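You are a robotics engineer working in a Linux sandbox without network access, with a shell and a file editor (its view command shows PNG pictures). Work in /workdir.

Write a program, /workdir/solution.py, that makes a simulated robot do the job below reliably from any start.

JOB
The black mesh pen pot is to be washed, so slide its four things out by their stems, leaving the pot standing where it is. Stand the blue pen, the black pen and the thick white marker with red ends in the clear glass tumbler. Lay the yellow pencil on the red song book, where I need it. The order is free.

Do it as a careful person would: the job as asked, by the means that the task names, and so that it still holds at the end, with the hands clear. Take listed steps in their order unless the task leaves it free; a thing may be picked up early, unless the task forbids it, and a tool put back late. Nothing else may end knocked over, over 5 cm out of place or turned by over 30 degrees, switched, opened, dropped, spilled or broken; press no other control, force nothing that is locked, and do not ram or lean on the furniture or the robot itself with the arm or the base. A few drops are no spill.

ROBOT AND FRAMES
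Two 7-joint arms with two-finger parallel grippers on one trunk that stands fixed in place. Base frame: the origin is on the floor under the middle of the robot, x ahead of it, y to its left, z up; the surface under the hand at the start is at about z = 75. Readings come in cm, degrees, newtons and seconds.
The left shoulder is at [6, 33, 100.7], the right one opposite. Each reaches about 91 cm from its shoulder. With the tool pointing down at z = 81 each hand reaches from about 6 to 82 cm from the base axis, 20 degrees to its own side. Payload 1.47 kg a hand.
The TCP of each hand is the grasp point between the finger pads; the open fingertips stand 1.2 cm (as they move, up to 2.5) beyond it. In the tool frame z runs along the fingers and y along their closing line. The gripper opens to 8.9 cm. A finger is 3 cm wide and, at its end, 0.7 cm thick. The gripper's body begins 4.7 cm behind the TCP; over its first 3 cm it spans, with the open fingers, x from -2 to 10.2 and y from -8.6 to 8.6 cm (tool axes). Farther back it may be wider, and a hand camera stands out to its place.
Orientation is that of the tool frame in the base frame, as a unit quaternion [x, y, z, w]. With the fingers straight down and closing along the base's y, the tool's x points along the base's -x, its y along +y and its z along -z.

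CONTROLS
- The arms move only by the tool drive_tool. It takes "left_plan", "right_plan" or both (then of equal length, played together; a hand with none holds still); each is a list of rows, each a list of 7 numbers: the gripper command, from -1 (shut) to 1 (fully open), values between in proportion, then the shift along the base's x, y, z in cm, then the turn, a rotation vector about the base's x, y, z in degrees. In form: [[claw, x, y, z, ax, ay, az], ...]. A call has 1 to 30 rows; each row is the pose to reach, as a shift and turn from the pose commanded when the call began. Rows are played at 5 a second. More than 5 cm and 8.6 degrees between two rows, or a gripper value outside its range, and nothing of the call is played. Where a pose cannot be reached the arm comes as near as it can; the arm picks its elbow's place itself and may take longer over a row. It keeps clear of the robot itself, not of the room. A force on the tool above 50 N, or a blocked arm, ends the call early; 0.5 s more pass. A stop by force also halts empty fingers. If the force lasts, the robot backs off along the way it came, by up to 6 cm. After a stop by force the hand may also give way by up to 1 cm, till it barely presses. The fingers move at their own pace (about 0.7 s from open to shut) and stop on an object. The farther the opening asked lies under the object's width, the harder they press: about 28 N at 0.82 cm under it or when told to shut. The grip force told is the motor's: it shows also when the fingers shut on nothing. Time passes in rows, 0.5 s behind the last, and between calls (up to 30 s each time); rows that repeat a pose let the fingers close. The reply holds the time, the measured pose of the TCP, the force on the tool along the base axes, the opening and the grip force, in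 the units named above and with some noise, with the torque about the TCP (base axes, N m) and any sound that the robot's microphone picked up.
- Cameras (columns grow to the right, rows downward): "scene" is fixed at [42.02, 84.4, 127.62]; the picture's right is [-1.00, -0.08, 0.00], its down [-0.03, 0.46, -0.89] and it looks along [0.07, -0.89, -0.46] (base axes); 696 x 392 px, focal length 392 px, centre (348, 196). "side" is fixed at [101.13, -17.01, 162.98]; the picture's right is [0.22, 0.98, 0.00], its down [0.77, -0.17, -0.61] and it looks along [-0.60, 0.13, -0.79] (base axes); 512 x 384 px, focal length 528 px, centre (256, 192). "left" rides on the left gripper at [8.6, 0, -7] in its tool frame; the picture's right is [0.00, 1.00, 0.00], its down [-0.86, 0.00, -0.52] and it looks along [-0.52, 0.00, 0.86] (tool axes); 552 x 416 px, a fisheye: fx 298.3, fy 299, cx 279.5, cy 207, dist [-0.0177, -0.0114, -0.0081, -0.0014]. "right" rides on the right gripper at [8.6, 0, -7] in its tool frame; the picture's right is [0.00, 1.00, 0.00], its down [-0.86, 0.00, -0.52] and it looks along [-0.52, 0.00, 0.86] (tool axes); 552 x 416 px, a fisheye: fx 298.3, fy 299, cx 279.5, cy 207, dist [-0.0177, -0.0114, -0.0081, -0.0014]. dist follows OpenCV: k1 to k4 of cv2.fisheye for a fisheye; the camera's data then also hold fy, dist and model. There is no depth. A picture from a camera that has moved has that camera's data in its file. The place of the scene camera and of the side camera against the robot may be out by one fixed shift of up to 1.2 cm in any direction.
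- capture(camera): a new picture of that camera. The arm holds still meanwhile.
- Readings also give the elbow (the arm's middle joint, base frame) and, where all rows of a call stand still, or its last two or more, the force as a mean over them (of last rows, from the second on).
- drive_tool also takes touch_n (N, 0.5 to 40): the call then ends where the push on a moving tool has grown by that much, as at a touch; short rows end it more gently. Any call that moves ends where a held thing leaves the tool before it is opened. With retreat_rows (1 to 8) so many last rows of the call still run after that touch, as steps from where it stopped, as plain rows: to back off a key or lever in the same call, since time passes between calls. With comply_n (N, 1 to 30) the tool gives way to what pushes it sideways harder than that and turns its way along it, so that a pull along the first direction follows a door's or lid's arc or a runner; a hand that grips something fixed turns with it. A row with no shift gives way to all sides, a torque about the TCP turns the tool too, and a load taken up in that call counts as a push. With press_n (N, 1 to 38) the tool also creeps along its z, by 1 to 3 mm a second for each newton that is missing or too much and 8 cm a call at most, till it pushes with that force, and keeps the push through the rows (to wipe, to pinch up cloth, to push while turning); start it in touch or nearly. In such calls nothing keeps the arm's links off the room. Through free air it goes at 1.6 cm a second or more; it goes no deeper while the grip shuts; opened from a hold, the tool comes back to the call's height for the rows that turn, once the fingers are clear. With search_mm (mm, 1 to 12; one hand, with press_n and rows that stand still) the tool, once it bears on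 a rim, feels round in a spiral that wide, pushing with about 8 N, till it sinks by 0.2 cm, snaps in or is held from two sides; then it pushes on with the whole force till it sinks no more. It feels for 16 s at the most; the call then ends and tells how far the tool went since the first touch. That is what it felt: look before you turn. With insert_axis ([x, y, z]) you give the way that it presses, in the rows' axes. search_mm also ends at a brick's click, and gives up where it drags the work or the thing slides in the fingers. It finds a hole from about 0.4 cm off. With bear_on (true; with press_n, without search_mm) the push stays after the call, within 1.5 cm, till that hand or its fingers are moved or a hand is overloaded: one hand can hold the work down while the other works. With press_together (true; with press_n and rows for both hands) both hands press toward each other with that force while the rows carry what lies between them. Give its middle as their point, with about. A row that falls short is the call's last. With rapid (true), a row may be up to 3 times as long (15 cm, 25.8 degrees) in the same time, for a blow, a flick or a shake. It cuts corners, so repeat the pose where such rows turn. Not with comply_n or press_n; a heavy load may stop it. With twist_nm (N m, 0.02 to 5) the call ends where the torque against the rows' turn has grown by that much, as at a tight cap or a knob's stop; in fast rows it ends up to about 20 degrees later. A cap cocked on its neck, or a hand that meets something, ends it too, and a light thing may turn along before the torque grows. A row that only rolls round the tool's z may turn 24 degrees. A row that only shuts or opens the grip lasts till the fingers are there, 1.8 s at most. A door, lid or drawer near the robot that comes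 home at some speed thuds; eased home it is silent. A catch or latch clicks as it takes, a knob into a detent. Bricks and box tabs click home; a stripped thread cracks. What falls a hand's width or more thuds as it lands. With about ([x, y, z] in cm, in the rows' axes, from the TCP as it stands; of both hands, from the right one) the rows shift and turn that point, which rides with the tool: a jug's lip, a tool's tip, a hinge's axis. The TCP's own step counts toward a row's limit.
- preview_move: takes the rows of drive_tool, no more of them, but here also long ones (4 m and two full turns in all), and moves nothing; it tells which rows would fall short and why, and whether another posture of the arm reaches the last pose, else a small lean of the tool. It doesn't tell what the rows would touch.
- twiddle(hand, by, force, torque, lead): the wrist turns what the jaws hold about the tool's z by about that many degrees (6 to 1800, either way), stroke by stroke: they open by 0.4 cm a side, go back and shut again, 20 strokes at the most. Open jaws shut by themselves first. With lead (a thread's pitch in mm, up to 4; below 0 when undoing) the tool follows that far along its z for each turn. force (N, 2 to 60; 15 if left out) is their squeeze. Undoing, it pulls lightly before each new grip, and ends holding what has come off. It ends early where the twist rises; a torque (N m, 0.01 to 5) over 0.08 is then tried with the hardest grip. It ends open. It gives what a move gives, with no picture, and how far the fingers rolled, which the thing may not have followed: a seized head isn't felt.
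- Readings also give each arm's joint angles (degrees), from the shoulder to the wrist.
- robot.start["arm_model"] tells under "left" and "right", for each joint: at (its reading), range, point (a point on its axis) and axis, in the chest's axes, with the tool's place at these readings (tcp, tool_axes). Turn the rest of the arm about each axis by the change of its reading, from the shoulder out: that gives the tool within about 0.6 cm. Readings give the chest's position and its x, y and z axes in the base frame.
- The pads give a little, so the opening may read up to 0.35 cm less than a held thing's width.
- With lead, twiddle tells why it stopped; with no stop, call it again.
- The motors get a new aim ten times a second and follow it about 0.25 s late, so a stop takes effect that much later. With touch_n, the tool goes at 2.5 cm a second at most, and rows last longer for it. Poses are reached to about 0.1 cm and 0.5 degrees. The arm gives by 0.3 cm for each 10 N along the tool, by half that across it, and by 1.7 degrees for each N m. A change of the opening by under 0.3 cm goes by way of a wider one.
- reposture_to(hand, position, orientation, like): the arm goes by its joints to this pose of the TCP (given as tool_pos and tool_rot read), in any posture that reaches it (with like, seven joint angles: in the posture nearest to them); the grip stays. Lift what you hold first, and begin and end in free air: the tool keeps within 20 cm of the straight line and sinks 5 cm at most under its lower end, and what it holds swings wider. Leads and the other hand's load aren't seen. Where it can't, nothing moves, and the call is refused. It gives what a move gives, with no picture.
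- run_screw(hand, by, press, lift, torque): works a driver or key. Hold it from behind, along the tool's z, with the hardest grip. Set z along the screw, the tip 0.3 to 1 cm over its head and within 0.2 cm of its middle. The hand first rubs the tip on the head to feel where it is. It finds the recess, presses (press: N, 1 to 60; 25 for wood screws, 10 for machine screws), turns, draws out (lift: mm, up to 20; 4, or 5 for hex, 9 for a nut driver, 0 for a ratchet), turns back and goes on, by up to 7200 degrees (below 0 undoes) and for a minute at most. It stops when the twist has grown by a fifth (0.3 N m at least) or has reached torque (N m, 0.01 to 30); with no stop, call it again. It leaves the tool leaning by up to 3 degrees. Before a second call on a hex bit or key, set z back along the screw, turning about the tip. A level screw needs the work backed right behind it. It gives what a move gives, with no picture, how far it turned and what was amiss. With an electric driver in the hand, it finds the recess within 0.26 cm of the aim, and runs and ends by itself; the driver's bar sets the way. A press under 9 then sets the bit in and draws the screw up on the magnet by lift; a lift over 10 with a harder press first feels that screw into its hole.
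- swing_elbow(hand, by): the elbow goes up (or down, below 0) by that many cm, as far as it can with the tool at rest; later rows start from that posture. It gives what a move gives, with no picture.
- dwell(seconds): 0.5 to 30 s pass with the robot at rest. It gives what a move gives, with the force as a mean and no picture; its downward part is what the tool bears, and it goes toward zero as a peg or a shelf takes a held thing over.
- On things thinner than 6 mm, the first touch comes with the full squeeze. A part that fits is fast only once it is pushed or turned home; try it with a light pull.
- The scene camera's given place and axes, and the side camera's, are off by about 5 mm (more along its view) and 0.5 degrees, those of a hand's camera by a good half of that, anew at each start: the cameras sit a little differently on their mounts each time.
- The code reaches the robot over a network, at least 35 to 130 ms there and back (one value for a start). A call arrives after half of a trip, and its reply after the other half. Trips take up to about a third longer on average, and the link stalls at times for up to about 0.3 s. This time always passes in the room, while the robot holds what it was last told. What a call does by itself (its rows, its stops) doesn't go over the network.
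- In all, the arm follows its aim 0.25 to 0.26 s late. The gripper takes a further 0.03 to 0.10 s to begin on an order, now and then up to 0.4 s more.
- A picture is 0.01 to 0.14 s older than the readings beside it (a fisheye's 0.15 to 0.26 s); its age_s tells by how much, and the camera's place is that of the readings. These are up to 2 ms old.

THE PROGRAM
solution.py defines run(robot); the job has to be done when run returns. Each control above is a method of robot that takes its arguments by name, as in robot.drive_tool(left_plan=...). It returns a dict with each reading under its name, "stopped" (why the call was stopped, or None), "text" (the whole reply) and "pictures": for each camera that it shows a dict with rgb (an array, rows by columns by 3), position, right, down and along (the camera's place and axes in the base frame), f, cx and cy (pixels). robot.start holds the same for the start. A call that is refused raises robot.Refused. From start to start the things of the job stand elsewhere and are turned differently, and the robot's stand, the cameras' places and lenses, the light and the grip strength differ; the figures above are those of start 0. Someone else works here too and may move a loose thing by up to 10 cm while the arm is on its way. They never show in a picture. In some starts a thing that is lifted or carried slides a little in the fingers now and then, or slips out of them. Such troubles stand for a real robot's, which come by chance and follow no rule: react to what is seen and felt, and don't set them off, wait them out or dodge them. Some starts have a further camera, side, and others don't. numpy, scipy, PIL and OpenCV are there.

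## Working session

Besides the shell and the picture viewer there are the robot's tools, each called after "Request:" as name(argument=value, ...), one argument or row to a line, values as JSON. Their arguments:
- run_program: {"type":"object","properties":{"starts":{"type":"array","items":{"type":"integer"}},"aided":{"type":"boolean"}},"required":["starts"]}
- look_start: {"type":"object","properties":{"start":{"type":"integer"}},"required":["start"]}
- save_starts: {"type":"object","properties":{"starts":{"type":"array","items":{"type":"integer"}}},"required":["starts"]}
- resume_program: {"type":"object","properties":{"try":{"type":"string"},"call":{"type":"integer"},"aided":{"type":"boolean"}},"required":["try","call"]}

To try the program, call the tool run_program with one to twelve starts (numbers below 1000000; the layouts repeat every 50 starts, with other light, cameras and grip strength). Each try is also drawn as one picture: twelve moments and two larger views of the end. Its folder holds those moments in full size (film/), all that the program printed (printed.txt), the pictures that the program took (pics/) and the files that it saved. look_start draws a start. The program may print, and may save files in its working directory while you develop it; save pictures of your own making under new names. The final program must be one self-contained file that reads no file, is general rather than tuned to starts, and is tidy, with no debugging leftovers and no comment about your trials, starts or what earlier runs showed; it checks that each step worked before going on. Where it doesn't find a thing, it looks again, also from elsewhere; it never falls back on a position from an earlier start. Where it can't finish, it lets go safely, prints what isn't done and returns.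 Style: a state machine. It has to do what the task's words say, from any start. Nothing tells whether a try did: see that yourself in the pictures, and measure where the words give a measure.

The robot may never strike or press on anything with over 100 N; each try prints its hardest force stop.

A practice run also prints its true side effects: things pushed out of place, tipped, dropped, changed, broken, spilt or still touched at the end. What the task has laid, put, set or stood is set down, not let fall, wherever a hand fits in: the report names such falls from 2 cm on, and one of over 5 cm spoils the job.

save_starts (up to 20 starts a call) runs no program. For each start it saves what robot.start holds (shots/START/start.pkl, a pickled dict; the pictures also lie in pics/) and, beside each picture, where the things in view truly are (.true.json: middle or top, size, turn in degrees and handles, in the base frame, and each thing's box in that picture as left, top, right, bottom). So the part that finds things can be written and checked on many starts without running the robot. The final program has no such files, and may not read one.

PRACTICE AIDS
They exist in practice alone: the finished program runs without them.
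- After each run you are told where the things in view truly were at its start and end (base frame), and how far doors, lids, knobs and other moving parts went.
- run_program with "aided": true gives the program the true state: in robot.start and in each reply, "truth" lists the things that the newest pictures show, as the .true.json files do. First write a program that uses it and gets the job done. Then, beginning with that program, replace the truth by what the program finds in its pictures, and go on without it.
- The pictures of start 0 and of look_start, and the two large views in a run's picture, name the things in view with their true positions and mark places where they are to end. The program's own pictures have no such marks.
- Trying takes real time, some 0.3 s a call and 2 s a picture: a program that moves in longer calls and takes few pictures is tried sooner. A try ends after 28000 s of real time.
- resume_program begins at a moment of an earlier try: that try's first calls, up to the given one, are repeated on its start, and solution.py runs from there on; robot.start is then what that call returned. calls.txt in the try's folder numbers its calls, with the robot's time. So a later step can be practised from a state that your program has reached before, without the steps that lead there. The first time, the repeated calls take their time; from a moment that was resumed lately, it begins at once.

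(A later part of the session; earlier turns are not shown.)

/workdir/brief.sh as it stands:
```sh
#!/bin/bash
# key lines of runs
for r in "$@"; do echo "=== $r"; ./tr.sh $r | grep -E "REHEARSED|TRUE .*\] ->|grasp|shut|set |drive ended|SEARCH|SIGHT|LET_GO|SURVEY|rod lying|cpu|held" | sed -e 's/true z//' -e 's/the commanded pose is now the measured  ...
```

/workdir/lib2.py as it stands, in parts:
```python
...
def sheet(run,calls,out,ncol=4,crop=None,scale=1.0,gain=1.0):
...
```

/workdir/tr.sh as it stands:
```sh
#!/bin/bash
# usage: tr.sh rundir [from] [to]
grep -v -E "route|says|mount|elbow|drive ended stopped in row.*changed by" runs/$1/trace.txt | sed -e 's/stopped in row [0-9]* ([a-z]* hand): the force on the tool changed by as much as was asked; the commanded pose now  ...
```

Request:
run_program(
  starts=[50,52,54,57,59,60],
  aided=true,
)

```text
start 50: the program ran to its end; ended at 617 s after 330 calls; force stops 0; side effects: none; picture: runs/013_start50/film.png
truly, at the start (base frame, cm): pencil middle [62.8, 3.4, 83.9], turned 151.0 degrees; song book middle [48.2, 27.4, 75.7], turned -52.0 degrees; pen middle [59.9, 2.2, 82.5], turned 92.0 degrees; tumbler middle [56.1, -29.0, 79.6], turned 59.0 degrees; marker pen middle [60.2, 6.6, 82.1], turned 17.0 degrees; pen middle [62.5, 6.3, 82.5], turned -154.0 degrees; pen pot middle [60.0, 5.0, 79.9], turned -90.0 degrees
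truly, at the end (base frame, cm): pencil middle [48.8, 27.6, 76.8], turned -134.0 degrees; song book middle [48.2, 27.4, 75.7], turned -52.0 degrees; pen middle [56.2, -27.7, 82.1], turned 72.0 degrees; tumbler middle [57.1, -29.5, 79.6], turned 55.0 degrees; marker pen middle [58.7, -28.3, 82.5], turned -148.0 degrees; pen middle [58.9, -31.7, 83.0], turned 136.0 degrees
truly, parts that move: highest b key turns from 0 (shut) to 3 (open) degrees: -0 at the start, -0 to -0 on the way, -0 at the end; top c key turns from 0 (shut) to 3 (open) degrees: -0 at the start, -0 to -0 on the way, -0 at the end; highest a key turns from 0 (shut) to 3 (open) degrees: -0 at the start, -0 to -0 on the way, -0 at the end; highest a sharp key turns from 0 (shut) to 3 (open) degrees: -0 at the start, -0 to -0 on the way, -0 at the end; highest g key turns from 0 (shut) to 3 (open) degrees: -0 at the start, -0 to -0 on the way, -0 at the end; highest g sharp key turns from 0 (shut) to 3 (open) degrees: -0 at the start, -0 to -0 on the way, -0 at the end; highest f key turns from 0 (shut) to 3 (open) degrees: -0 at the start, -0 to -0 on the way, -0 at the end; highest f sharp key turns from 0 (shut) to 3 (open) degrees: -0 at the start, -0 to -0 on the way, -0 at the end
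(rehearsed misbelief)
(rehearsed misbelief)
(rehearsed misbelief)
(rehearsed drop)
The blue pen slipped out of the fingers.
(rehearsed misbelief)
(rehearsed misbelief)
Done: the three pens stand in the tumbler and the pencil lies on the book.

start 52: the program ran to its end; ended at 644 s after 353 calls; force stops 0; side effects: none; picture: runs/013_start52/film.png
truly, at the start (base frame, cm): pencil middle [62.8, -1.6, 83.9], turned 151.0 degrees; song book middle [49.6, 42.1, 75.7], turned 153.0 degrees; pen middle [59.9, -2.8, 82.5], turned 92.0 degrees; tumbler middle [51.6, -17.0, 79.6], turned -60.0 degrees; marker pen middle [60.2, 1.7, 82.1], turned 17.0 degrees; pen middle [62.5, 1.3, 82.5], turned -154.0 degrees; pen pot middle [60.0, 0.0, 79.9], turned -90.0 degrees
truly, at the end (base frame, cm): pencil middle [49.2, 41.5, 76.8], turned 64.0 degrees; song book middle [49.6, 42.1, 75.7], turned 153.0 degrees; pen middle [50.0, -14.4, 83.1], turned -60.0 degrees; tumbler middle [51.6, -17.0, 79.6], turned -60.0 degrees; marker pen middle [54.0, -16.3, 82.9], turned -157.0 degrees; pen middle [50.6, -19.6, 83.0], turned 77.0 degrees
truly, parts that move: highest b key turns from 0 (shut) to 3 (open) degrees: -0 at the start, -0 to -0 on the way, -0 at the end; highest a key turns from 0 (shut) to 3 (open) degrees: -0 at the start, -0 to -0 on the way, -0 at the end; top c key turns from 0 (shut) to 3 (open) degrees: -0 at the start, -0 to -0 on the way, -0 at the end; highest g key turns from 0 (shut) to 3 (open) degrees: -0 at the start, -0 to -0 on the way, -0 at the end; highest a sharp key turns from 0 (shut) to 3 (open) degrees: -0 at the start, -0 to -0 on the way, -0 at the end; highest f key turns from 0 (shut) to 3 (open)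 degrees: -0 at the start, -0 to -0 on the way, -0 at the end; highest g sharp key turns from 0 (shut) to 3 (open) degrees: -0 at the start, -0 to -0 on the way, -0 at the end; highest e key turns from 0 (shut) to 3 (open) degrees: -0 at the start, -0 to -0 on the way, -0 at the end
(rehearsed misbelief)
(rehearsed misbelief)
(rehearsed misbelief)
(rehearsed misbelief)
The pencil slipped out of the fingers.
The pencil slipped out of the fingers.
Done: the three pens stand in the tumbler and the pencil lies on the book.

start 54: the program ran to its end; ended at 670 s after 319 calls; force stops 0; side effects: none; picture: runs/013_start54/film.png
truly, at the start (base frame, cm): pencil middle [62.8, -1.6, 83.9], turned 151.0 degrees; song book middle [48.9, 33.5, 75.7], turned 36.0 degrees; pen middle [59.9, -2.8, 82.5], turned 92.0 degrees; tumbler middle [47.0, -12.4, 79.6], turned 139.0 degrees; marker pen middle [60.2, 1.6, 82.1], turned 17.0 degrees; pen middle [62.5, 1.3, 82.5], turned -154.0 degrees; pen pot middle [60.0, 0.0, 79.9], turned -90.0 degrees
truly, at the end (base frame, cm): pencil middle [49.1, 32.5, 76.8], turned 94.0 degrees; song book middle [48.9, 33.5, 75.7], turned 36.0 degrees; pen middle [47.6, -15.1, 83.2], turned 94.0 degrees; tumbler middle [47.0, -12.4, 79.6], turned 139.0 degrees; marker pen middle [49.1, -10.8, 82.9], turned -135.0 degrees; pen middle [59.3, 0.7, 81.3], turned -108.0 degrees
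truly, parts that move: highest b key turns from 0 (shut) to 3 (open) degrees: -0 at the start, -0 to -0 on the way, -0 at the end; highest a key turns from 0 (shut) to 3 (open) degrees: -0 at the start, -0 to -0 on the way, -0 at the end; top c key turns from 0 (shut) to 3 (open) degrees: -0 at the start, -0 to -0 on the way, -0 at the end; highest g key turns from 0 (shut) to 3 (open) degrees: -0 at the start, -0 to -0 on the way, -0 at the end; highest a sharp key turns from 0 (shut) to 3 (open) degrees: -0 at the start, -0 to -0 on the way, -0 at the end; highest f key turns from 0 (shut) to 3 (open) degrees: -0 at the start, -0 to -0 on the way, -0 at the end; highest g sharp key turns from 0 (shut) to 3 (open) degrees: -0 at the start, -0 to -0 on the way, -0 at the end; highest e key turns from 0 (shut) to 3 (open) degrees: -0 at the start, -0 to -0 on the way, -0 at the end
(rehearsed misbelief)
The pencil slipped out of the fingers.
The black pen slipped out of the fingers.
Not done: the black pen was not brought to the tumbler.

start 57: the program ran to its end; ended at 504 s after 263 calls; force stops 0; side effects: none; picture: runs/013_start57/film.png
truly, at the start (base frame, cm): pencil middle [62.8, -1.6, 83.9], turned 151.0 degrees; song book middle [51.4, 27.6, 75.7], turned 93.0 degrees; pen middle [59.9, -2.8, 82.5], turned 92.0 degrees; tumbler middle [59.7, -34.7, 79.6], turned -46.0 degrees; marker pen middle [60.2, 1.6, 82.1], turned 17.0 degrees; pen middle [62.5, 1.3, 82.5], turned -154.0 degrees; pen pot middle [60.0, 0.0, 79.9], turned -90.0 degrees
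truly, at the end (base frame, cm): pencil middle [51.2, 27.4, 76.8], turned 4.0 degrees; song book middle [51.4, 27.6, 75.7], turned 93.0 degrees; pen middle [61.0, -33.8, 82.0], turned 172.0 degrees; tumbler middle [59.7, -34.7, 79.6], turned -46.0 degrees; marker pen middle [60.9, -35.1, 82.1], turned 170.0 degrees; pen middle [57.9, -35.8, 82.2], turned -25.0 degrees
truly, parts that move: highest b key turns from 0 (shut) to 3 (open) degrees: -0 at the start, -0 to -0 on the way, -0 at the end; highest a key turns from 0 (shut) to 3 (open) degrees: -0 at the start, -0 to -0 on the way, -0 at the end; top c key turns from 0 (shut) to 3 (open) degrees: -0 at the start, -0 to -0 on the way, -0 at the end; highest g key turns from 0 (shut) to 3 (open) degrees: -0 at the start, -0 to -0 on the way, -0 at the end; highest a sharp key turns from 0 (shut) to 3 (open) degrees: -0 at the start, -0 to -0 on the way, -0 at the end; highest f key turns from 0 (shut) to 3 (open) degrees: -0 at the start, -0 to -0 on the way, -0 at the end; highest g sharp key turns from 0 (shut) to 3 (open) degrees: -0 at the start, -0 to -0 on the way, -0 at the end; highest e key turns from 0 (shut) to 3 (open) degrees: -0 at the start, -0 to -0 on the way, -0 at the end
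(rehearsed misbelief)
The pencil slipped out of the fingers.
(rehearsed misbelief)
Done: the three pens stand in the tumbler and the pencil lies on the book.

start 59: the program ran to its end; ended at 554 s after 305 calls; force stops 0; side effects: none; picture: runs/013_start59/film.png
truly, at the start (base frame, cm): pencil middle [62.8, -6.6, 83.9], turned 151.0 degrees; song book middle [53.5, 19.7, 75.7], turned 1.0 degrees; pen middle [59.9, -7.8, 82.5], turned 92.0 degrees; tumbler middle [42.9, -36.7, 79.6], turned -21.0 degrees; marker pen middle [60.2, -3.4, 82.1], turned 17.0 degrees; pen middle [62.5, -3.7, 82.5], turned -154.0 degrees; pen pot middle [60.0, -5.0, 79.9], turned -90.0 degrees
truly, at the end (base frame, cm): pencil middle [53.5, 19.3, 76.8], turned 92.0 degrees; song book middle [53.5, 19.7, 75.7], turned 1.0 degrees; pen middle [44.1, -37.3, 81.9], turned -179.0 degrees; tumbler middle [42.8, -36.6, 79.6], turned -19.0 degrees; marker pen middle [41.7, -36.0, 82.2], turned 1.0 degrees; pen middle [44.2, -34.5, 82.4], turned -4.0 degrees
truly, parts that move: highest a key turns from 0 (shut) to 3 (open) degrees: -0 at the start, -0 to -0 on the way, -0 at the end; highest b key turns from 0 (shut) to 3 (open) degrees: -0 at the start, -0 to -0 on the way, -0 at the end; highest g key turns from 0 (shut) to 3 (open) degrees: -0 at the start, -0 to -0 on the way, -0 at the end; highest f key turns from 0 (shut) to 3 (open) degrees: -0 at the start, -0 to -0 on the way, -0 at the end; top c key turns from 0 (shut) to 3 (open) degrees: -0 at the start, -0 to -0 on the way, -0 at the end; highest e key turns from 0 (shut) to 3 (open) degrees: -0 at the start, -0 to -0 on the way, -0 at the end; highest a sharp key turns from 0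 (shut) to 3 (open) degrees: -0 at the start, -0 to -0 on the way, -0 at the end; highest g sharp key turns from 0 (shut) to 3 (open) degrees: -0 at the start, -0 to -0 on the way, -0 at the end
(rehearsed misbelief)
(rehearsed misbelief)
(rehearsed drop)
The black pen slipped out of the fingers.
The black pen slipped out of the fingers.
Done: the three pens stand in the tumbler and the pencil lies on the book.

start 60: the program ran to its end; ended at 713 s after 384 calls; force stops 0; side effects: none; picture: runs/013_start60/film.png
truly, at the start (base frame, cm): pencil middle [62.8, 3.4, 83.9], turned 151.0 degrees; song book middle [49.3, 25.4, 75.7], turned -122.0 degrees; pen middle [59.9, 2.2, 82.5], turned 92.0 degrees; tumbler middle [52.2, -25.3, 79.6], turned 130.0 degrees; marker pen middle [60.2, 6.7, 82.1], turned 17.0 degrees; pen middle [62.5, 6.3, 82.5], turned -154.0 degrees; pen pot middle [60.0, 5.0, 79.9], turned -90.0 degrees
truly, at the end (base frame, cm): pencil middle [48.4, 25.2, 76.8], turned 19.0 degrees; song book middle [49.3, 25.4, 75.7], turned -122.0 degrees; pen middle [53.6, -27.7, 83.2], turned 123.0 degrees; tumbler middle [52.2, -25.3, 79.6], turned 130.0 degrees; marker pen middle [50.3, -25.4, 82.6], turned 20.0 degrees; pen middle [52.1, -23.7, 82.0], turned 133.0 degrees
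truly, parts that move: highest b key turns from 0 (shut) to 3 (open) degrees: -0 at the start, -0 to -0 on the way, -0 at the end; top c key turns from 0 (shut) to 3 (open) degrees: -0 at the start, -0 to -0 on the way, -0 at the end; highest a key turns from 0 (shut) to 3 (open) degrees: -0 at the start, -0 to -0 on the way, -0 at the end; highest a sharp key turns from 0 (shut) to 3 (open) degrees: -0 at the start, -0 to -0 on the way, -0 at the end; highest g key turns from 0 (shut) to 3 (open) degrees: -0 at the start, -0 to -0 on the way, -0 at the end; highest g sharp key turns from 0 (shut) to 3 (open) degrees: -0 at the start, -0 to -0 on the way, -0 at the end; highest f key turns from 0 (shut) to 3 (open) degrees: -0 at the start, -0 to -0 on the way, -0 at the end; highest f sharp key turns from 0 (shut) to 3 (open) degrees: -0 at the start, -0 to -0 on the way, -0 at the end
(rehearsed misbelief)
(rehearsed drop)
The marker slipped out of the fingers.
(rehearsed misbelief)
(rehearsed misbelief)
(rehearsed misbelief)
(rehearsed drop)
The pencil slipped out of the fingers.
The black pen slipped out of the fingers.
The black pen slipped out of the fingers.
(rehearsed misbelief)
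Done: the three pens stand in the tumbler and the pencil lies on the book.
```

```bash
cd /workdir && ./tr.sh 013_start54 | grep -n "" | sed -n '75,260p' | cut -c1-190
```

```text
75:[174.4 100]    there? pot 0.34 shown 1.00 True
76:[174.4 100] rod in pot blue pen score 0.27 mid [59.89 -2.76 82.73] axis [-0.01  0.13 -0.99] ERR [-0.01  0.04  0.23] true z [75.3, 89.6] yaw 92.0 tilt 97
77:[174.4 100] rod in pot pencil score 0.34 mid [62.66 -1.61 83.89] axis [-0.1   0.05 -0.99] ERR [-0.14 -0.01 -0.01] true z [75.3, 92.5] yaw 151.0 tilt 96
78:[174.4 100] rod in pot black pen score 0.20 mid [62.27  1.27 82.52] axis [-0.09 -0.05 -0.99] ERR [-0.23 -0.03  0.02] true z [75.3, 89.6] yaw -154.0 tilt 91
79:[174.4 100] ## GRASP blue pen
80:[174.4 100] grasp blue pen right roll 105 slant 12 dist 2.0 across -0.6 hold 2.48 room 0.97 [59.2  -3.36 88.67] [ 0.2   0.08 -0.98] [  30.   17.    0.  103.   -2.   48. -137.] -> [  23.  
81:[182.4 103]    there? pot 0.41 shown 1.00 True
82:[182.4 103]    ready score 0.45
83:[187.7 105]    shut 0.99 [-0.02 -0.01 -0.03]
84:[187.7 105] ## DRAW_OUT blue pen
85:[190.7 106] ## CARRY blue pen
86:[190.7 106] REHEARSED MISBELIEF tumbler [ 46.93 -12.36] -> [ 50.71 -18.64] blind 1
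87:[190.7 106] set down blue pen tumbler fit 1.00 room 1.33 foot [ 51.11 -20.14  76.  ] [-0.04  0.16 -0.99] z [ 0.11  0.01 -0.99] [  15.   -7.    0.  119.   -1.   62. -119.]
88:[193.6 108]    held slide w 0.99 blue pen score 0.27 mid [ 51.46 -21.14  95.1 ] axis [-0.04  0.16 -0.99] ERR [ 0.06 -0.04  0.3 ] true z [87.7, 102.0] yaw 103.0 tilt 93
89:[193.6 108] ## SET_DOWN blue pen
90:[202.0 110]    set TOUCH [-0.   -0.12 -0.7 ] w 0.99
91:[202.0 111]    there? tumbler 0.13 shown 0.77 True
92:[204.5 112] ## FIND_GOAL blue pen
93:[221.0 124] cup tumbler 6 [ 46.96 -12.39] score 0.59 floor 0.08 wood 0.92 second 0.10
94:[221.0 124]    there? tumbler 0.56 shown 0.99 True
95:[221.0 124]    there? tumbler 0.54 shown 0.86 True
96:[221.0 124]    there? tumbler 0.47 shown 0.99 True
97:[221.0 124]    there? tumbler 0.32 shown 0.40 True
98:[221.0 124]    there? tumbler 0.40 shown 0.44 True
99:[221.0 124]    there? tumbler 0.39 shown 0.92 True
100:[221.0 124] cup tumbler 1 [ 46.96 -12.39] score 0.38 floor 0.07 wood 0.83 second 0.13
101:[237.1 136] cup tumbler 6 [ 46.96 -12.39] score 0.61 floor 0.07 wood 0.94 second 0.09
102:[237.1 136]    there? tumbler 0.61 shown 0.60 True
103:[237.1 136]    there? tumbler 0.39 shown 0.63 True
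104:[237.1 136]    there? tumbler 0.34 shown 0.57 True
105:[237.1 136]    there? tumbler 0.37 shown 0.56 True
106:[237.1 136]    there? tumbler 0.50 shown 0.61 True
107:[237.1 136]    there? tumbler 0.52 shown 0.63 True
108:[237.1 136] rod in tumbler marker score 0.14 mid [ 49.03 -10.95  82.65] axis [-0.02 -0.17 -0.99] ERR [-0.07 -0.15 -0.25] true z [76.1, 89.8] yaw -135.0 tilt 81
109:[237.1 136] ## CARRY blue pen
110:[237.1 136] set down blue pen tumbler fit 1.05 room 1.77 foot [ 47.34 -13.91  76.  ] [-0.04  0.16 -0.99] z [ 0.16  0.1  -0.98] [  22.  -14.    0.  127.    2.   56. -143.]
111:[240.2 138]    there? tumbler 0.47 shown 0.88 True
112:[240.2 138]    held slide w 0.99 blue pen score 0.27 mid [ 47.72 -15.1   95.27] axis [-0.04  0.16 -0.99] ERR [ 0.02 -0.2   0.47] true z [87.7, 102.0] yaw 96.0 tilt 95
113:[240.2 138] ## SET_DOWN blue pen
114:[247.1 140]    set TOUCH [0.01 0.06 0.63] w 0.99
115:[247.1 141]    there? tumbler 0.46 shown 0.68 True
116:[247.1 141] ## RELEASE blue pen
117:[251.3 144] ## VERIFY blue pen
118:[267.2 156] cup tumbler 6 [ 46.94 -12.41] score 0.57 floor 0.08 wood 0.91 second 0.10
119:[267.2 156]    there? tumbler 0.46 shown 1.00 True
120:[267.2 156]    there? tumbler 0.54 shown 1.00 True
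121:[267.2 156]    there? tumbler 0.44 shown 1.00 True
122:[267.2 156]    there? tumbler 0.41 shown 1.00 True
123:[267.2 156]    there? tumbler 0.41 shown 1.00 True
124:[267.2 156]    there? tumbler 0.50 shown 1.00 True
125:[267.2 156] rod in tumbler marker score 0.44 mid [ 48.82 -10.91  82.88] axis [-0.13 -0.14 -0.98] ERR [-0.28 -0.11 -0.02] true z [76.1, 89.8] yaw -135.0 tilt 81
126:[267.2 156] rod in tumbler blue pen score 0.36 mid [ 47.56 -15.18  83.52] axis [-0.01  0.19 -0.98] ERR [-0.04 -0.08  0.32] true z [76.1, 90.3] yaw 94.0 tilt 97
127:[267.2 156] ## CHOOSE blue pen
128:[279.4 159] ## LOCATE pencil
129:[299.0 172] cup pot 6 [59.99  0.01] score 0.69 floor 0.71 wood 0.79 second 0.01
130:[299.0 172]    there? pot 0.59 shown 1.00 True
131:[299.0 172]    there? pot 0.61 shown 1.00 True
132:[299.0 172]    there? pot 0.54 shown 1.00 True
133:[299.0 172]    there? pot 0.53 shown 1.00 True
134:[299.0 172]    there? pot 0.59 shown 1.00 True
135:[299.0 172]    there? pot 0.62 shown 1.00 True
136:[299.0 172] rod in pot pencil score 0.31 mid [60.8  -1.84 82.92] axis [ 0.05  0.48 -0.87] ERR [0.   0.16 0.02] true z [75.3, 90.5] yaw 85.0 tilt 92
137:[299.0 172] rod in pot black pen score 0.08 mid [61.64 -0.11 81.47] axis [-0.12  0.5  -0.86] ERR [ 0.54 -0.11  0.07] true z [75.1, 87.7] yaw 112.0 tilt 87
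138:[299.0 172] ## GRASP pencil
139:[299.0 172] grasp pencil left roll 105 slant 65 dist 1.7 across -0.5 hold 2.30 room 0.83 [59.   -4.76 89.31] [ 0.87 -0.08 -0.48] [  45.   14.    0.  122. -105.   36.  -82.] -> [ -20.   -
140:[313.3 176]    there? pot 0.39 shown 1.00 False
141:[313.3 176]    ready score 0.37
142:[318.6 178]    shut 0.77 [-0.01 -0.01  0.05]
143:[318.6 178] ## DRAW_OUT pencil
144:[322.0 179] ## CARRY pencil
145:[322.0 179] set down pencil book fit 23.10 room 14.71 foot [52.5  25.65 76.78] [ 0.41 -0.91 -0.04] z [ 0.16 -0.35 -0.92] [ -20.   -9.    0.  138.   29.   53. -104.]
146:[327.6 180]    drive ended stopped in row 25 (left hand): the held thing left the tool; the commanded pose is now the measured one [42.57 33.8  92.63] goal [46.13 39.95 91.3 ] [ 43.7 -30
147:[328.8 181] ## SEARCH pencil
148:[345.6 190] rod lying 4 pencil score 0.34 mid [42.25 23.12 75.9 ] axis [-0.94 -0.3  -0.15] ERR [ 0.95  0.42 -0.1 ] true z [74.3, 77.7] yaw 18.0 tilt 72
149:[345.6 190] ## CHOOSE pencil
150:[345.6 190] ## LOCATE pencil
151:[345.6 190] ## GRASP pencil
152:[345.6 190] grasp pencil left roll 180 slant 74 dist 8.5 across 0.0 hold 2.32 room 1.00 [42.57 23.22 77.73] [-0.12 -0.04 -0.99] [  13.    0.    0.  139.    5.   47. -153.] -> [  -7.   -3
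153:[357.9 194]    ready score 0.76
154:[363.2 196]    shut 0.74 [0.   0.05 0.02]
155:[363.2 196] ## DRAW_OUT pencil
156:[366.0 197] ## CARRY pencil
157:[366.0 197] set down pencil book fit 23.61 room 11.19 foot [49.6  24.93 76.78] [ 0.07 -1.   -0.04] z [ 0.02 -0.23 -0.97] [  -7.   -3.    0.  131.   16.   54. -103.]
158:[369.0 199]    there? book 0.75 shown 0.68
159:[369.0 199]    held slide w 0.74 pencil score 0.34 mid [49.02 33.5  89.39] axis [ 0.07 -1.   -0.04] ERR [-0.08  1.1  -0.31] true z [88.9, 90.4] yaw 94.0 tilt 61
160:[369.0 199] ## SET_DOWN pencil
161:[376.8 201]    set TOUCH [-0.    0.04 -0.01] w 0.74
162:[376.8 202]    there? book 0.79 shown 0.56
163:[376.8 202] ## RELEASE pencil
164:[380.9 205] ## VERIFY pencil
165:[395.9 213] book 4 Book(centre=array([49. , 33.5]), yaw=124) score 0.74
166:[395.9 213]    there? book 0.86 shown 0.91
167:[395.9 213]    there? book 0.74 shown 0.83
168:[395.9 213]    there? book 0.80 shown 0.88
169:[395.9 213]    there? book 0.89 shown 0.94
170:[395.9 213] rod lying 4 pencil score 0.41 mid [49.11 32.67 76.76] axis [-0.07  1.   -0.  ] ERR [ 0.01  0.17 -0.04] true z [76.2, 77.3] yaw 94.0 tilt 54
171:[395.9 213] ## CHOOSE pencil
172:[406.4 215] ## LOCATE black pen
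173:[426.0 228] cup pot 6 [59.87  0.07] score 0.73 floor 0.77 wood 0.80 second 0.01
174:[426.0 228]    there? pot 0.61 shown 1.00 True
175:[426.0 228]    there? pot 0.64 shown 1.00 True
176:[426.0 228]    there? pot 0.52 shown 1.00 True
177:[426.0 228]    there? pot 0.56 shown 1.00 True
178:[426.0 228]    there? pot 0.71 shown 1.00 True
179:[426.0 228]    there? pot 0.61 shown 1.00 True
180:[426.0 228] rod in pot black pen score 0.07 mid [61.32 -0.69 81.74] axis [-0.13  0.42 -0.9 ] ERR [ 0.32 -0.59  0.34] true z [75.1, 87.6] yaw 109.0 tilt 89
181:[426.0 228] ## GRASP black pen
182:[426.0 228] grasp black pen right roll 180 slant 24 dist 1.1 across -0.6 hold 1.70 room 0.83 [61.96 -2.7  88.15] [-0.01  0.03 -1.  ] [ 28.  34.   0.  73.   2.  72. -81.] -> [ 46.   4.   
183:[439.7 232]    there? pot 0.59 shown 1.00 True
184:[439.7 232]    ready score -0.02
185:[445.0 234]    shut 0.99 [-0.04 -0.03  0.04]
186:[445.0 234] ## DRAW_OUT black pen
187:[448.2 235]    drive ended stopped in row 13 (right hand): the held thing left the tool; the commanded pose is now the measured one [ 63.68  -8.24 100.1 ] goal [ 63.89  -8.91 101.54] [ 2
188:[448.2 235] ## SEARCH black pen
189:[463.3 243] rod lying 4 black pen score 0.06 mid [59.52  1.11 81.43] axis [-0.16 -0.42 -0.89] ERR [0.22 0.41 0.13] true z [75.1, 87.4] yaw -108.0 tilt 55
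190:[491.2 259] rod lying 6 black pen score 0.05 mid [77.2  65.07 76.27] axis [ 0.99  0.12 -0.11] ERR [17.9  64.37 -5.03] true z [75.1, 87.4] yaw -108.0 tilt 55
191:[507.7 264] rod lying 2 black pen score 0.13 mid [78.19 69.19 75.57] axis [-1.   -0.03  0.01] ERR [18.89 68.49 -5.73] true z [75.1, 87.4] yaw -108.0 tilt 55
192:[507.7 264] ## CHOOSE black pen
193:[519.8 267] ## LOCATE black pen
194:[534.5 272] rod lying 2 black pen score 0.15 mid [77.99 69.   75.87] axis [-1.   -0.03  0.05] ERR [18.69 68.3  -5.43] true z [75.1, 87.4] yaw -108.0 tilt 55
195:[534.5 272] ## GRASP black pen
196:[534.5 272] no grasp black pen right best -0.5847525924807817 1.0
197:[534.5 272] no grasp black pen left best -0.5847525924807817 1.0
198:[534.5 272] no grasp black pen right best -0.5847525924807817 1.0
199:[534.5 272] no grasp black pen left best -0.5847525924807817 1.0
200:[534.5 272] ## CHOOSE black pen
201:[547.1 275] ## LOCATE black pen
202:[561.9 280] rod lying 2 black pen score 0.14 mid [78.77 69.07 76.  ] axis [ 1.    0.04 -0.07] ERR [19.47 68.37 -5.3 ] true z [75.1, 87.4] yaw -108.0 tilt 55
203:[561.9 280] ## GRASP black pen
204:[561.9 280] no grasp black pen right best 0.17017528769661894 1.0
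205:[561.9 280] no grasp black pen left best 0.17017528769661894 1.0
206:[561.9 280] no grasp black pen right best 0.17017528769661894 1.0
207:[561.9 280] no grasp black pen left best 0.17017528769661894 1.0
208:[561.9 280] ## CHOOSE black pen
209:[574.0 283] ## LOCATE black pen
210:[588.8 288] rod lying 2 black pen score 0.14 mid [78.44 69.03 75.86] axis [ 1.    0.03 -0.05] ERR [19.14 68.33 -5.44] true z [75.1, 87.4] yaw -108.0 tilt 55
211:[588.8 288] ## GRASP black pen
212:[588.8 288] no grasp black pen right best -inf 1.0
213:[588.8 288] no grasp black pen left best -inf 1.0
214:[588.8 288] no grasp black pen right best -inf 1.0
215:[588.8 288] no grasp black pen left best -inf 1.0
216:[588.8 288] ## CHOOSE black pen
217:[601.0 291] ## LOCATE black pen
218:[616.0 296] rod lying 2 black pen score 0.12 mid [78.22 69.25 75.64] axis [ 1.   -0.01  0.02] ERR [18.92 68.55 -5.66] true z [75.1, 87.4] yaw -108.0 tilt 55
219:[616.0 296] ## SEARCH black pen
220:[629.4 302] rod lying 2 black pen score 0.15 mid [78.63 69.09 75.8 ] axis [ 1.    0.04 -0.04] ERR [19.33 68.39 -5.5 ] true z [75.1, 87.4] yaw -108.0 tilt 55
221:[629.4 302] ## CHOOSE black pen
222:[633.7 303] ## LOCATE black pen
223:[648.6 308] rod lying 2 black pen score 0.15 mid [77.63 69.06 75.66] axis [-1.   -0.03  0.02] ERR [18.33 68.36 -5.64] true z [75.1, 87.4] yaw -108.0 tilt 55
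224:[648.6 308] ## GRASP black pen
225:[648.6 308] no grasp black pen right best -inf 1.0
226:[648.6 308] no grasp black pen left best -inf 1.0
227:[648.6 308] no grasp black pen right best -inf 1.0
228:[648.6 308] no grasp black pen left best -inf 1.0
229:[648.6 308] ## CHOOSE black pen
230:[648.6 308] ## REVIEW black pen
231:[666.0 317] book 4 Book(centre=array([49. , 33.5]), yaw=124) score 0.75
232:[666.0 317]    there? book 0.89 shown 0.94
233:[666.0 317]    there? book 0.79 shown 0.88
234:[666.0 317]    there? book 0.74 shown 0.83
235:[666.0 317]    there? book 0.86 shown 0.91
236:[666.0 317] rod lying 4 pencil score 0.41 mid [49.1  33.13 76.78] axis [-0.07  1.   -0.  ] ERR [ 0.    0.63 -0.02] true z [76.2, 77.3] yaw 94.0 tilt 54
237:[666.0 317] ## CHOOSE black pen
238:[666.0 317] ## FINISH black pen
239:[669.7 319] cpu 38.324875785
```

```bash
cd /workdir && ./brief.sh 013_start60 013_start59 | cut -c1-160
```

```text
=== 013_start60
[ 0.0 0] ## SURVEY None
[ 75.6 46] grasp marker right roll 90 slant 12 dist 1.5 across -0.6 hold 2.03 room 0.52
[ 89.7 51] shut 1.67 [-0. 0.09 0.11]
[ 92.9 52] REHEARSED MISBELIEF tumbler [ 52.14 -25.37] -> [ 42.7 -27.96] blind 0
[ 95.2 53] REHEARSED DROP [ 56.23 -1.22 104.96]
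[ 98.1 55] ## SEARCH marker
[111.8 63] rod lying 4 marker score 0.58 mid [56.67 -1.7 81.75] axis [ 0.01 0.01 -1. ] ERR [-0.13 -0.3 0.05] [75.0, 88.5] yaw 6.0 tilt 90
[111.8 63] grasp marker right roll 345 slant 12 dist 2.0 across 0.0 hold 2.53 room 1.00
[122.0 67] shut 1.69 [-0.03 0.1 -0.03]
[127.9 70] held slide w 1.69 ERR [-0.13 -0.33 0.04] [88.0, 101.7] yaw -162.0 tilt 81
[162.8 96] held slide w 1.69 ERR [-0.2 -0.3 0.03] [87.8, 101.6] yaw -132.0 tilt 84
[170.1 98] set TOUCH [0.09 0. 0.34] w 1.69
[210.0 128] REHEARSED MISBELIEF pot [59.86 4.98] -> [57.64 4.08] blind 1
[210.0 128] grasp blue pen right roll 105 slant 12 dist 2.0 across -0.6 hold 2.48 room 1.00
[232.0 134] shut 0.0 [-0.04 0.02 -0.09]
[235.7 136] ## SEARCH blue pen
[252.2 149] grasp blue pen right roll 90 slant 12 dist 2.0 across -0.6 hold 2.48 room 1.00
[273.0 154] shut 1.0 [-0.05 -0.02 0.04]
[276.0 155] REHEARSED MISBELIEF tumbler [ 52.17 -25.43] -> [ 57.44 -20.57] blind 0
[279.3 157] held slide w 1.00 ERR [-0. -0.1 0.26] [88.0, 102.2] yaw 120.0 tilt 95
[315.0 183] held slide w 1.00 ERR [ 0.1 -0.1 0.34] [87.8, 102.1] yaw 119.0 tilt 95
[322.1 185] set TOUCH [0.11 0.02 0.58] w 1.0
[372.6 216] grasp pencil left roll 255 slant -60 dist 1.0 across 0.5 hold 1.67 room 0.40
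[386.2 221] shut 0.75 [ 0.11 0.02 -0.02]
[389.8 222] REHEARSED MISBELIEF book [49.5 25.5] -> [53.88 24.02] blind 1
[391.3 223] REHEARSED DROP [59.69 -3.05 99.48]
[394.3 225] ## SEARCH pencil
[428.6 245] rod lying 4 pencil score 0.45 mid [52.19 -4.95 75.45] axis [ 0.96 -0.29 0.01] ERR [-1.01 0.45 0.05] [74.9, 75.9] yaw 163.0 tilt 162
[428.6 245] grasp pencil left roll 180 slant 90 dist 8.5 across 0.0 hold 1.70 room 1.00
[441.0 250] shut 0.72 [ 0.02 0.06 -0.02]
[447.2 253] held slide w 0.66 ERR [-0.91 0.58 0.07] [88.1, 89.9] yaw 148.0 tilt 149
[478.9 271] held slide w 0.66 ERR [1.02 0.33 0.06] [88.2, 90.0] yaw 18.0 tilt 144
[487.0 273] set TOUCH [ 0.09 0.01 -0.26] w 0.66
[504.6 285] rod lying 4 pencil score 0.48 mid [49.24 25.46 76.78] axis [-0.95 -0.32 0. ] ERR [ 0.84 0.26 -0.02] [76.3, 77.3] yaw 19.0 tilt 162
[534.6 300] grasp black pen right roll 180 slant 24 dist 0.8 across 0.0 hold 1.40 room 0.92
[550.2 304] shut 0.98 [ 0.02 0.09 -0.04]
[552.5 305] drive ended stopped in row 9 (right hand): the held thing left the tool; [59.86 -2.97 95.82] goal [ 59.14 -5.82 101.55] [ 26.3 27.4 2.6 8
[553.5 306] ## SEARCH black pen
[571.9 318] grasp black pen right roll 180 slant 24 dist 0.5 across 0.0 hold 1.10 room 0.72
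[588.6 323] shut 1.0 [ 0.05 0.06 -0.02]
[592.1 324] ## SEARCH black pen
[608.1 332] rod lying 4 black pen score 0.49 mid [ 55.96 -15.47 75.4 ] axis [-0.26 -0.97 -0. ] ERR [-0.44 -0.97 0. ] [74.6, 76.2] yaw 76.0 tilt 54
[608.1 332] grasp black pen right roll 180 slant 90 dist 1.6 across 0.0 hold 1.33 room 0.97
[618.4 337] shut 0.96 [-0.07 -0.04 0.01]
[622.0 338] REHEARSED MISBELIEF tumbler [ 52.11 -25.37] -> [ 54.07 -24.6 ] blind 0
[622.0 338] ## SIGHT_GOAL black pen
[647.1 354] held slide w 0.96 ERR [-0.1 0.01 -1. ] [89.1, 103.3] yaw 15.0 tilt 81
[652.1 355] set TOUCH [-0.04 0.01 2.68] w 0.96
[702.6 382] rod lying 4 pencil score 0.48 mid [48.83 25.31 76.79] axis [0.95 0.31 0. ] ERR [ 0.43 0.11 -0.01] [76.3, 77.3] yaw 19.0 tilt 162
[712.9 384] cpu 51.727144017
=== 013_start59
[ 0.0 0] ## SURVEY None
[ 77.7 47] REHEARSED MISBELIEF pot [59.87 -4.99] -> [57.59 1.98] blind 0
[ 77.7 47] grasp marker right roll 75 slant 12 dist 1.5 across -0.6 hold 2.03 room 0.50
[120.7 75] grasp marker right roll 75 slant 12 dist 1.1 across -1.1 hold 1.14 room 0.99
[133.1 79] shut 1.68 [-0.06 -0.16 0.15]
[136.2 80] REHEARSED MISBELIEF tumbler [ 42.77 -36.71] -> [ 47.27 -42.65] blind 0
[140.5 82] held slide w 1.68 ERR [-0.13 -0.02 -0.03] [88.0, 101.8] yaw 180.0 tilt 83
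[176.2 108] held slide w 1.68 ERR [-0.25 0.12 0.67] [87.2, 100.9] yaw -147.0 tilt 83
[182.8 110] set TOUCH [-0. -0.04 1.02] w 1.68
[221.2 138] grasp blue pen right roll 105 slant 12 dist 2.0 across -0.6 hold 2.48 room 0.98
[233.7 143] shut 1.02 [-0.11 0.05 -0.05]
[240.8 146] held slide w 1.02 ERR [ 0.02 -0.02 0.36] [87.6, 101.9] yaw 77.0 tilt 88
[247.8 148] set TOUCH [-0.02 -0. 0.67] w 1.02
[305.0 181] grasp pencil left roll 225 slant 55 dist 2.5 across 0.5 hold 2.53 room 1.00
[314.6 185] shut 0.75 [-0.06 -0.15 0.06]
[322.6 188] held slide w 0.75 ERR [-0.02 0.1 0.07] [89.4, 90.9] yaw 91.0 tilt 101
[330.3 190] set TOUCH [ 0. 0. -0.04] w 0.75
[349.1 202] rod lying 4 pencil score 0.51 mid [53.53 20.16 76.82] axis [ 0.03 -1. 0. ] ERR [0.03 0.86 0.02] [76.3, 77.3] yaw 92.0 tilt 108
[371.9 216] grasp black pen right roll 120 slant 24 dist 2.0 across 0.6 hold 2.40 room 1.00
[383.4 221] shut 1.01 [-0.03 0.04 0.09]
[390.7 223] REHEARSED DROP [ 53.31 -17.09 105.35]
[393.6 225] ## SEARCH black pen
[409.1 234] rod lying 4 black pen score 0.60 mid [50.73 -9.05 75.49] axis [ 0.26 -0.97 0. ] ERR [ 0.03 -0.05 0.09] [74.6, 76.2] yaw -75.0 tilt 54
[409.1 234] grasp black pen right roll 180 slant 90 dist 2.4 across 0.0 hold 1.69 room 0.94
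[418.7 238] shut 0.94 [-0.03 -0.06 -0.05]
[420.9 239] drive ended stopped in row 8 (right hand): the held thing left the tool; [ 51.87 -13.55 85.55] goal [ 51.91 -13.66 89.52] [ 36.7 14. -14.3
[422.9 240] ## SEARCH black pen
[438.1 248] rod lying 4 black pen score 0.61 mid [50.98 -8.61 75.5 ] axis [-0.27 0.96 0. ] ERR [-0.12 0.69 0.1 ] [74.7, 76.2] yaw -74.0 tilt 36
[438.1 248] grasp black pen right roll 180 slant 90 dist 2.4 across 0.0 hold 2.02 room 0.61
[453.9 254] shut 0.96 [ 0.02 0.07 -0.04]
[456.7 255] ## SIGHT_GOAL black pen
[464.2 259] held slide w 0.96 ERR [ 0.17 1.06 -0.75] [89.0, 102.9] yaw 123.0 tilt 107
[467.9 260] set TOUCH [ 0.06 -0.04 6.04] w 0.96
[495.2 276] held slide w 0.96 ERR [-0.18 -0.74 -0.59] [88.9, 102.8] yaw -136.0 tilt 93
[500.4 277] set TOUCH [-0.02 -0.11 2.15] w 0.96
[544.2 303] rod lying 4 pencil score 0.51 mid [53.59 19.81 76.78] axis [-0.03 1. 0. ] ERR [ 0.09 0.51 -0.02] [76.3, 77.3] yaw 92.0 tilt 108
[554.3 305] cpu 41.18567346
```

```bash
cd /workdir && cat lib2.py t_bp.py
```

```text
import pickle, cv2, numpy as np, sys
np.set_printoptions(precision=2, suppress=True, linewidth=250)
def load_src(names=('a_base','b_see','c_move','d_job')):
    g={'trace':lambda *a:None,'trace_rod':lambda *a:None,'trace_held':lambda *a:None,'__name__':'sol'}
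    import types
    m=types.ModuleType('sol'); m.__dict__.update(g); sys.modules['sol']=m
    exec(compile(''.join(open(f'/workdir/src/{n}.py').read() for n in names),'sol','exec'),m.__dict__)
    return m
def load(run):
    L=pickle.load(open(f'/workdir/runs/{run}/log.pkl','rb'))
    return [dict(call=c,cam=cam,pic=p,truth=t,last=l) for c,cam,p,t,l in L]
def pic(e):
    return dict(e['pic'],rgb=cv2.imdecode(e['pic']['rgb'],1))
def sheet(run,calls,out,ncol=4,crop=None,scale=1.0,gain=1.0):
    L={e['call']:e for e in load(run)}
    ims=[]
    for c in calls:
        c=min(L,key=lambda k:abs(k-c))
        im=pic(L[c])['rgb'][...,::-1].copy()
        if crop: im=im[crop[1]:crop[3],crop[0]:crop[2]]
        im=cv2.resize(im,None,fx=scale,fy=scale,interpolation=cv2.INTER_CUBIC if scale>1 else cv2.INTER_AREA)
        im=np.clip(im.astype(float)*gain,0,255).astype(np.uint8)
        cv2.putText(im,str(c),(4,16),0,0.5,(0,255,255),1)
        ims.append(im)
    while len(ims)%ncol: ims.append(np.zeros_like(ims[0]))
    cv2.imwrite(out,np.vstack([np.hstack(ims[i:i+ncol]) for i in range(0,len(ims),ncol)]))
from lib2 import *
import re, time
from dataclasses import replace
S=load_src()
def nums(s): return np.array([float(x) for x in s.split()])
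def inspections(run, which='black pen'):
    L=load(run); idx={e['call']:i for i,e in enumerate(L)}
    mount=None; rods={}; last=None
    for l in open(f'runs/{run}/trace.txt'):
        m=re.match(r'\[\s*[\d.]+\s+(\d+)\]\s+mount (\w+) (\d) \[(.*?)\] centre \[(.*?)\]',l)
        if m: mount=(int(m[1]),m[2],nums(m[4]),nums(m[5])); rods={}; continue
        m=re.match(r'\[\s*[\d.]+\s+(\d+)\] rod in (\w+) (.*?) score (\S+) mid \[(.*?)\] axis \[(.*?)\]',l)
        if m and mount and mount[0]==int(m[1]):
            kind=[k for k in S.KINDS if k.name==m[3]][0]; ax=S.unit(nums(m[6])); rod=S.Rod(kind,nums(m[5])-ax*kind.length/2,ax,float(m[4]))
            if kind.name==which:
                i=idx[mount[0]]; es=[e for e in L[max(i-5,0):i+1] if e['cam']==mount[1] and e['call']>mount[0]-13]
                cup=replace(S.POT if m[2]=='pot' else S.TUMBLER,centre=mount[3])
                yield mount[0],es,mount[2],cup,dict(rods),rod
            if rod.score>0.06: rods[kind]=rod
def true_rod(kind,es,cup,rods):
    c=[t for e in es[-3:] for t in e['truth'] if t['name']=='pen' and S.apart(np.array(t['centre']),cup.centre)<5]
    if S.BLUE_PEN in rods: c=[t for t in c if np.linalg.norm(t['centre']-rods[S.BLUE_PEN].middle)>0.7]
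    if not c: return None
    t=c[0]; ax=S.heading(t['yaw'])*np.cos(np.radians(t['tilt']))-S.UP*np.sin(np.radians(t['tilt']))
    return S.Rod(kind,np.array(t['centre'])-ax*kind.length/2,ax)
def views_of(es,mount,cup,rods):
    views=[S.View(pic(e),mount,e['last'][e['cam']+'_gripper_width'],None) for e in es]
    balls=np.vstack([r.balls() for r in rods.values()]+[cup.dark_parts()])
    for v in views: v.discount(balls)
    return views
if __name__=='__main__':
  for run in sys.argv[1:]:
    for call,es,mount,cup,rods,rod in inspections(run):
        tr=true_rod(S.BLACK_PEN,es,cup,rods)
        if tr is None: print(run,call,cup.name,'absent; score %.2f'%rod.score); continue
        views=views_of(es,mount,cup,rods); pen=S.standing_in(cup,S.BLACK_PEN)
        best=max((S.fit_rod(views,tr,0.15,pen) for _ in range(2)),key=lambda r:r.score)
        t=time.process_time(); new=S.find_rod(views,S.BLACK_PEN,cup.point(75)-[9,9,0],cup.point(94)+[9,9,0],pen); t=time.process_time()-t
        f=lambda r:'%.2f head %.1f foot %.1f%s'%(r.score,np.linalg.norm(r.head-tr.head),np.linalg.norm(r.foot-tr.foot),' ' if r.axis[2]<0 else 'U')
        print(run,call,cup.name,len(es),'others',len(rods),'lean %2.0f'%np.degrees(np.arccos(-tr.axis[2])),'| run',f(rod),'| new',f(new),'| near truth',f(best),'%.1fs'%t,flush=True)
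```

```bash
cd /workdir && python3 -c "
from lib2 import *
sheet('013_start54',[218,220,222,224,226,228],'v/a.png',3,crop=(160,70,400,310),scale=1.8,gain=1.5)
sheet('013_start54',[237,239,241,243,262,264],'v/b.png',3,scale=0.8)
"; python3 t_bp.py 013_start54 013_start60 013_start52 013_start50
```

```text
013_start54 46 pot 6 others 3 lean  1 | run 0.16 head 0.7 foot 0.9  | new 0.16 head 0.7 foot 0.9  | near truth 0.16 head 0.7 foot 0.9  0.5s
013_start54 61 pot 6 others 3 lean  1 | run 0.13 head 0.5 foot 0.7  | new 0.13 head 0.5 foot 0.7  | near truth 0.13 head 0.5 foot 0.7  0.5s
013_start54 100 pot 6 others 2 lean  1 | run 0.20 head 0.6 foot 1.1  | new 0.20 head 0.7 foot 1.1  | near truth 0.20 head 0.7 foot 1.1  0.5s
013_start54 172 pot 6 others 1 lean  3 | run 0.08 head 3.7 foot 3.3  | new 0.08 head 3.6 foot 3.3  | near truth -0.00 head 1.2 foot 1.4  0.5s
013_start54 228 pot 6 others 0 lean  1 | run 0.07 head 3.7 foot 2.6  | new 0.07 head 4.1 foot 3.4  | near truth -0.01 head 1.5 foot 1.4  0.5s
013_start60 46 pot 6 others 3 lean  1 | run 0.10 head 0.6 foot 1.0  | new 0.10 head 0.5 foot 1.0  | near truth 0.10 head 0.5 foot 1.0  0.6s
013_start60 128 pot 6 others 2 lean  1 | run 0.19 head 0.7 foot 1.5  | new 0.19 head 0.7 foot 1.5  | near truth 0.18 head 0.6 foot 0.8  0.6s
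013_start60 149 pot 6 others 2 lean  1 | run 0.22 head 0.6 foot 1.1  | new 0.22 head 0.4 foot 0.9  | near truth 0.22 head 0.4 foot 0.9  0.6s
013_start60 216 pot 6 others 1 lean 32 | run 0.12 head 0.7 foot 0.8  | new 0.13 head 0.4 foot 0.0  | near truth 0.13 head 0.4 foot 0.0  0.6s
013_start60 237 pot 6 others 0 lean 32 | run 0.16 head 0.2 foot 0.3  | new 0.16 head 0.4 foot 0.7  | near truth 0.16 head 0.3 foot 0.2  0.6s
013_start60 300 pot 6 others 0 lean 32 | run 0.13 head 0.7 foot 1.2  | new 0.13 head 0.6 foot 0.9  | near truth 0.13 head 0.3 foot 0.4  0.6s
013_start60 318 pot 6 others 0 lean 23 | run 0.08 head 1.6 foot 0.8  | new 0.08 head 1.6 foot 0.7  | near truth 0.08 head 1.6 foot 0.7  0.6s
013_start60 371 tumbler 6 others 2 lean 36 | run 0.26 head 0.3 foot 0.5U | new 0.25 head 0.3 foot 0.4U | near truth 0.24 head 0.3 foot 0.4  0.6s
013_start52 50 pot 6 others 3 lean  1 | run 0.13 head 0.7 foot 0.5  | new 0.13 head 0.7 foot 0.5  | near truth 0.13 head 0.7 foot 0.5  0.6s
013_start52 78 pot 6 others 3 lean  1 | run 0.13 head 0.7 foot 0.6  | new 0.13 head 0.6 foot 0.6  | near truth 0.13 head 0.6 foot 0.6  0.6s
013_start52 117 pot 6 others 2 lean  1 | run 0.22 head 0.7 foot 1.2  | new 0.22 head 0.7 foot 1.2  | near truth 0.22 head 0.7 foot 1.2  0.6s
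013_start52 146 pot 6 others 2 lean  1 | run 0.23 head 0.8 foot 1.1  | new 0.23 head 0.7 foot 1.0  | near truth 0.23 head 0.7 foot 1.0  0.6s
013_start52 187 pot 6 others 1 lean 32 | run 0.15 head 0.4 foot 0.2  | new 0.15 head 0.3 foot 0.1  | near truth 0.15 head 0.3 foot 0.1  0.6s
013_start52 215 pot 6 others 1 lean 32 | run 0.15 head 0.3 foot 0.3  | new 0.15 head 0.3 foot 0.2  | near truth 0.15 head 0.3 foot 0.2  0.6s
013_start52 277 pot 6 others 0 lean 32 | run 0.16 head 0.7 foot 0.8  | new 0.16 head 0.6 foot 0.8  | near truth 0.15 head 0.4 foot 0.7  0.5s
013_start52 304 tumbler 6 others 2 lean 16 | run 0.29 head 0.4 foot 0.4  | new 0.29 head 0.4 foot 0.4  | near truth 0.29 head 0.4 foot 0.5  0.6s
013_start52 351 tumbler 6 others 2 lean 16 | run 0.31 head 0.4 foot 0.5  | new 0.31 head 0.3 foot 0.4  | near truth 0.31 head 0.3 foot 0.4  0.5s
013_start50 48 pot 6 others 3 lean  1 | run 0.11 head 0.5 foot 1.0  | new 0.11 head 0.5 foot 1.0  | near truth 0.11 head 0.5 foot 1.0  0.5s
013_start50 116 pot 6 others 2 lean  1 | run 0.18 head 0.6 foot 0.9  | new 0.18 head 0.7 foot 0.9  | near truth 0.18 head 0.7 foot 0.9  0.5s
013_start50 145 pot 6 others 2 lean  1 | run 0.19 head 0.7 foot 1.6  | new 0.19 head 0.7 foot 1.6  | near truth 0.17 head 0.7 foot 1.1  0.5s
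013_start50 203 pot 6 others 1 lean  1 | run 0.24 head 0.9 foot 0.9  | new 0.23 head 0.9 foot 0.9  | near truth 0.23 head 0.9 foot 0.9  0.5s
013_start50 241 pot 6 others 0 lean  1 | run 0.29 head 0.7 foot 1.3  | new 0.29 head 0.7 foot 1.2  | near truth 0.29 head 0.6 foot 1.0  0.6s
013_start50 261 pot 6 others 0 lean 34 | run 0.14 head 8.1 foot 7.5  | new 0.13 head 7.9 foot 6.0U | near truth -0.04 head 0.8 foot 1.3  0.6s
013_start50 317 tumbler 6 others 2 lean 17 | run 0.33 head 4.0 foot 4.3  | new 0.33 head 4.1 foot 4.3  | near truth 0.32 head 4.1 foot 4.2  0.6s
```

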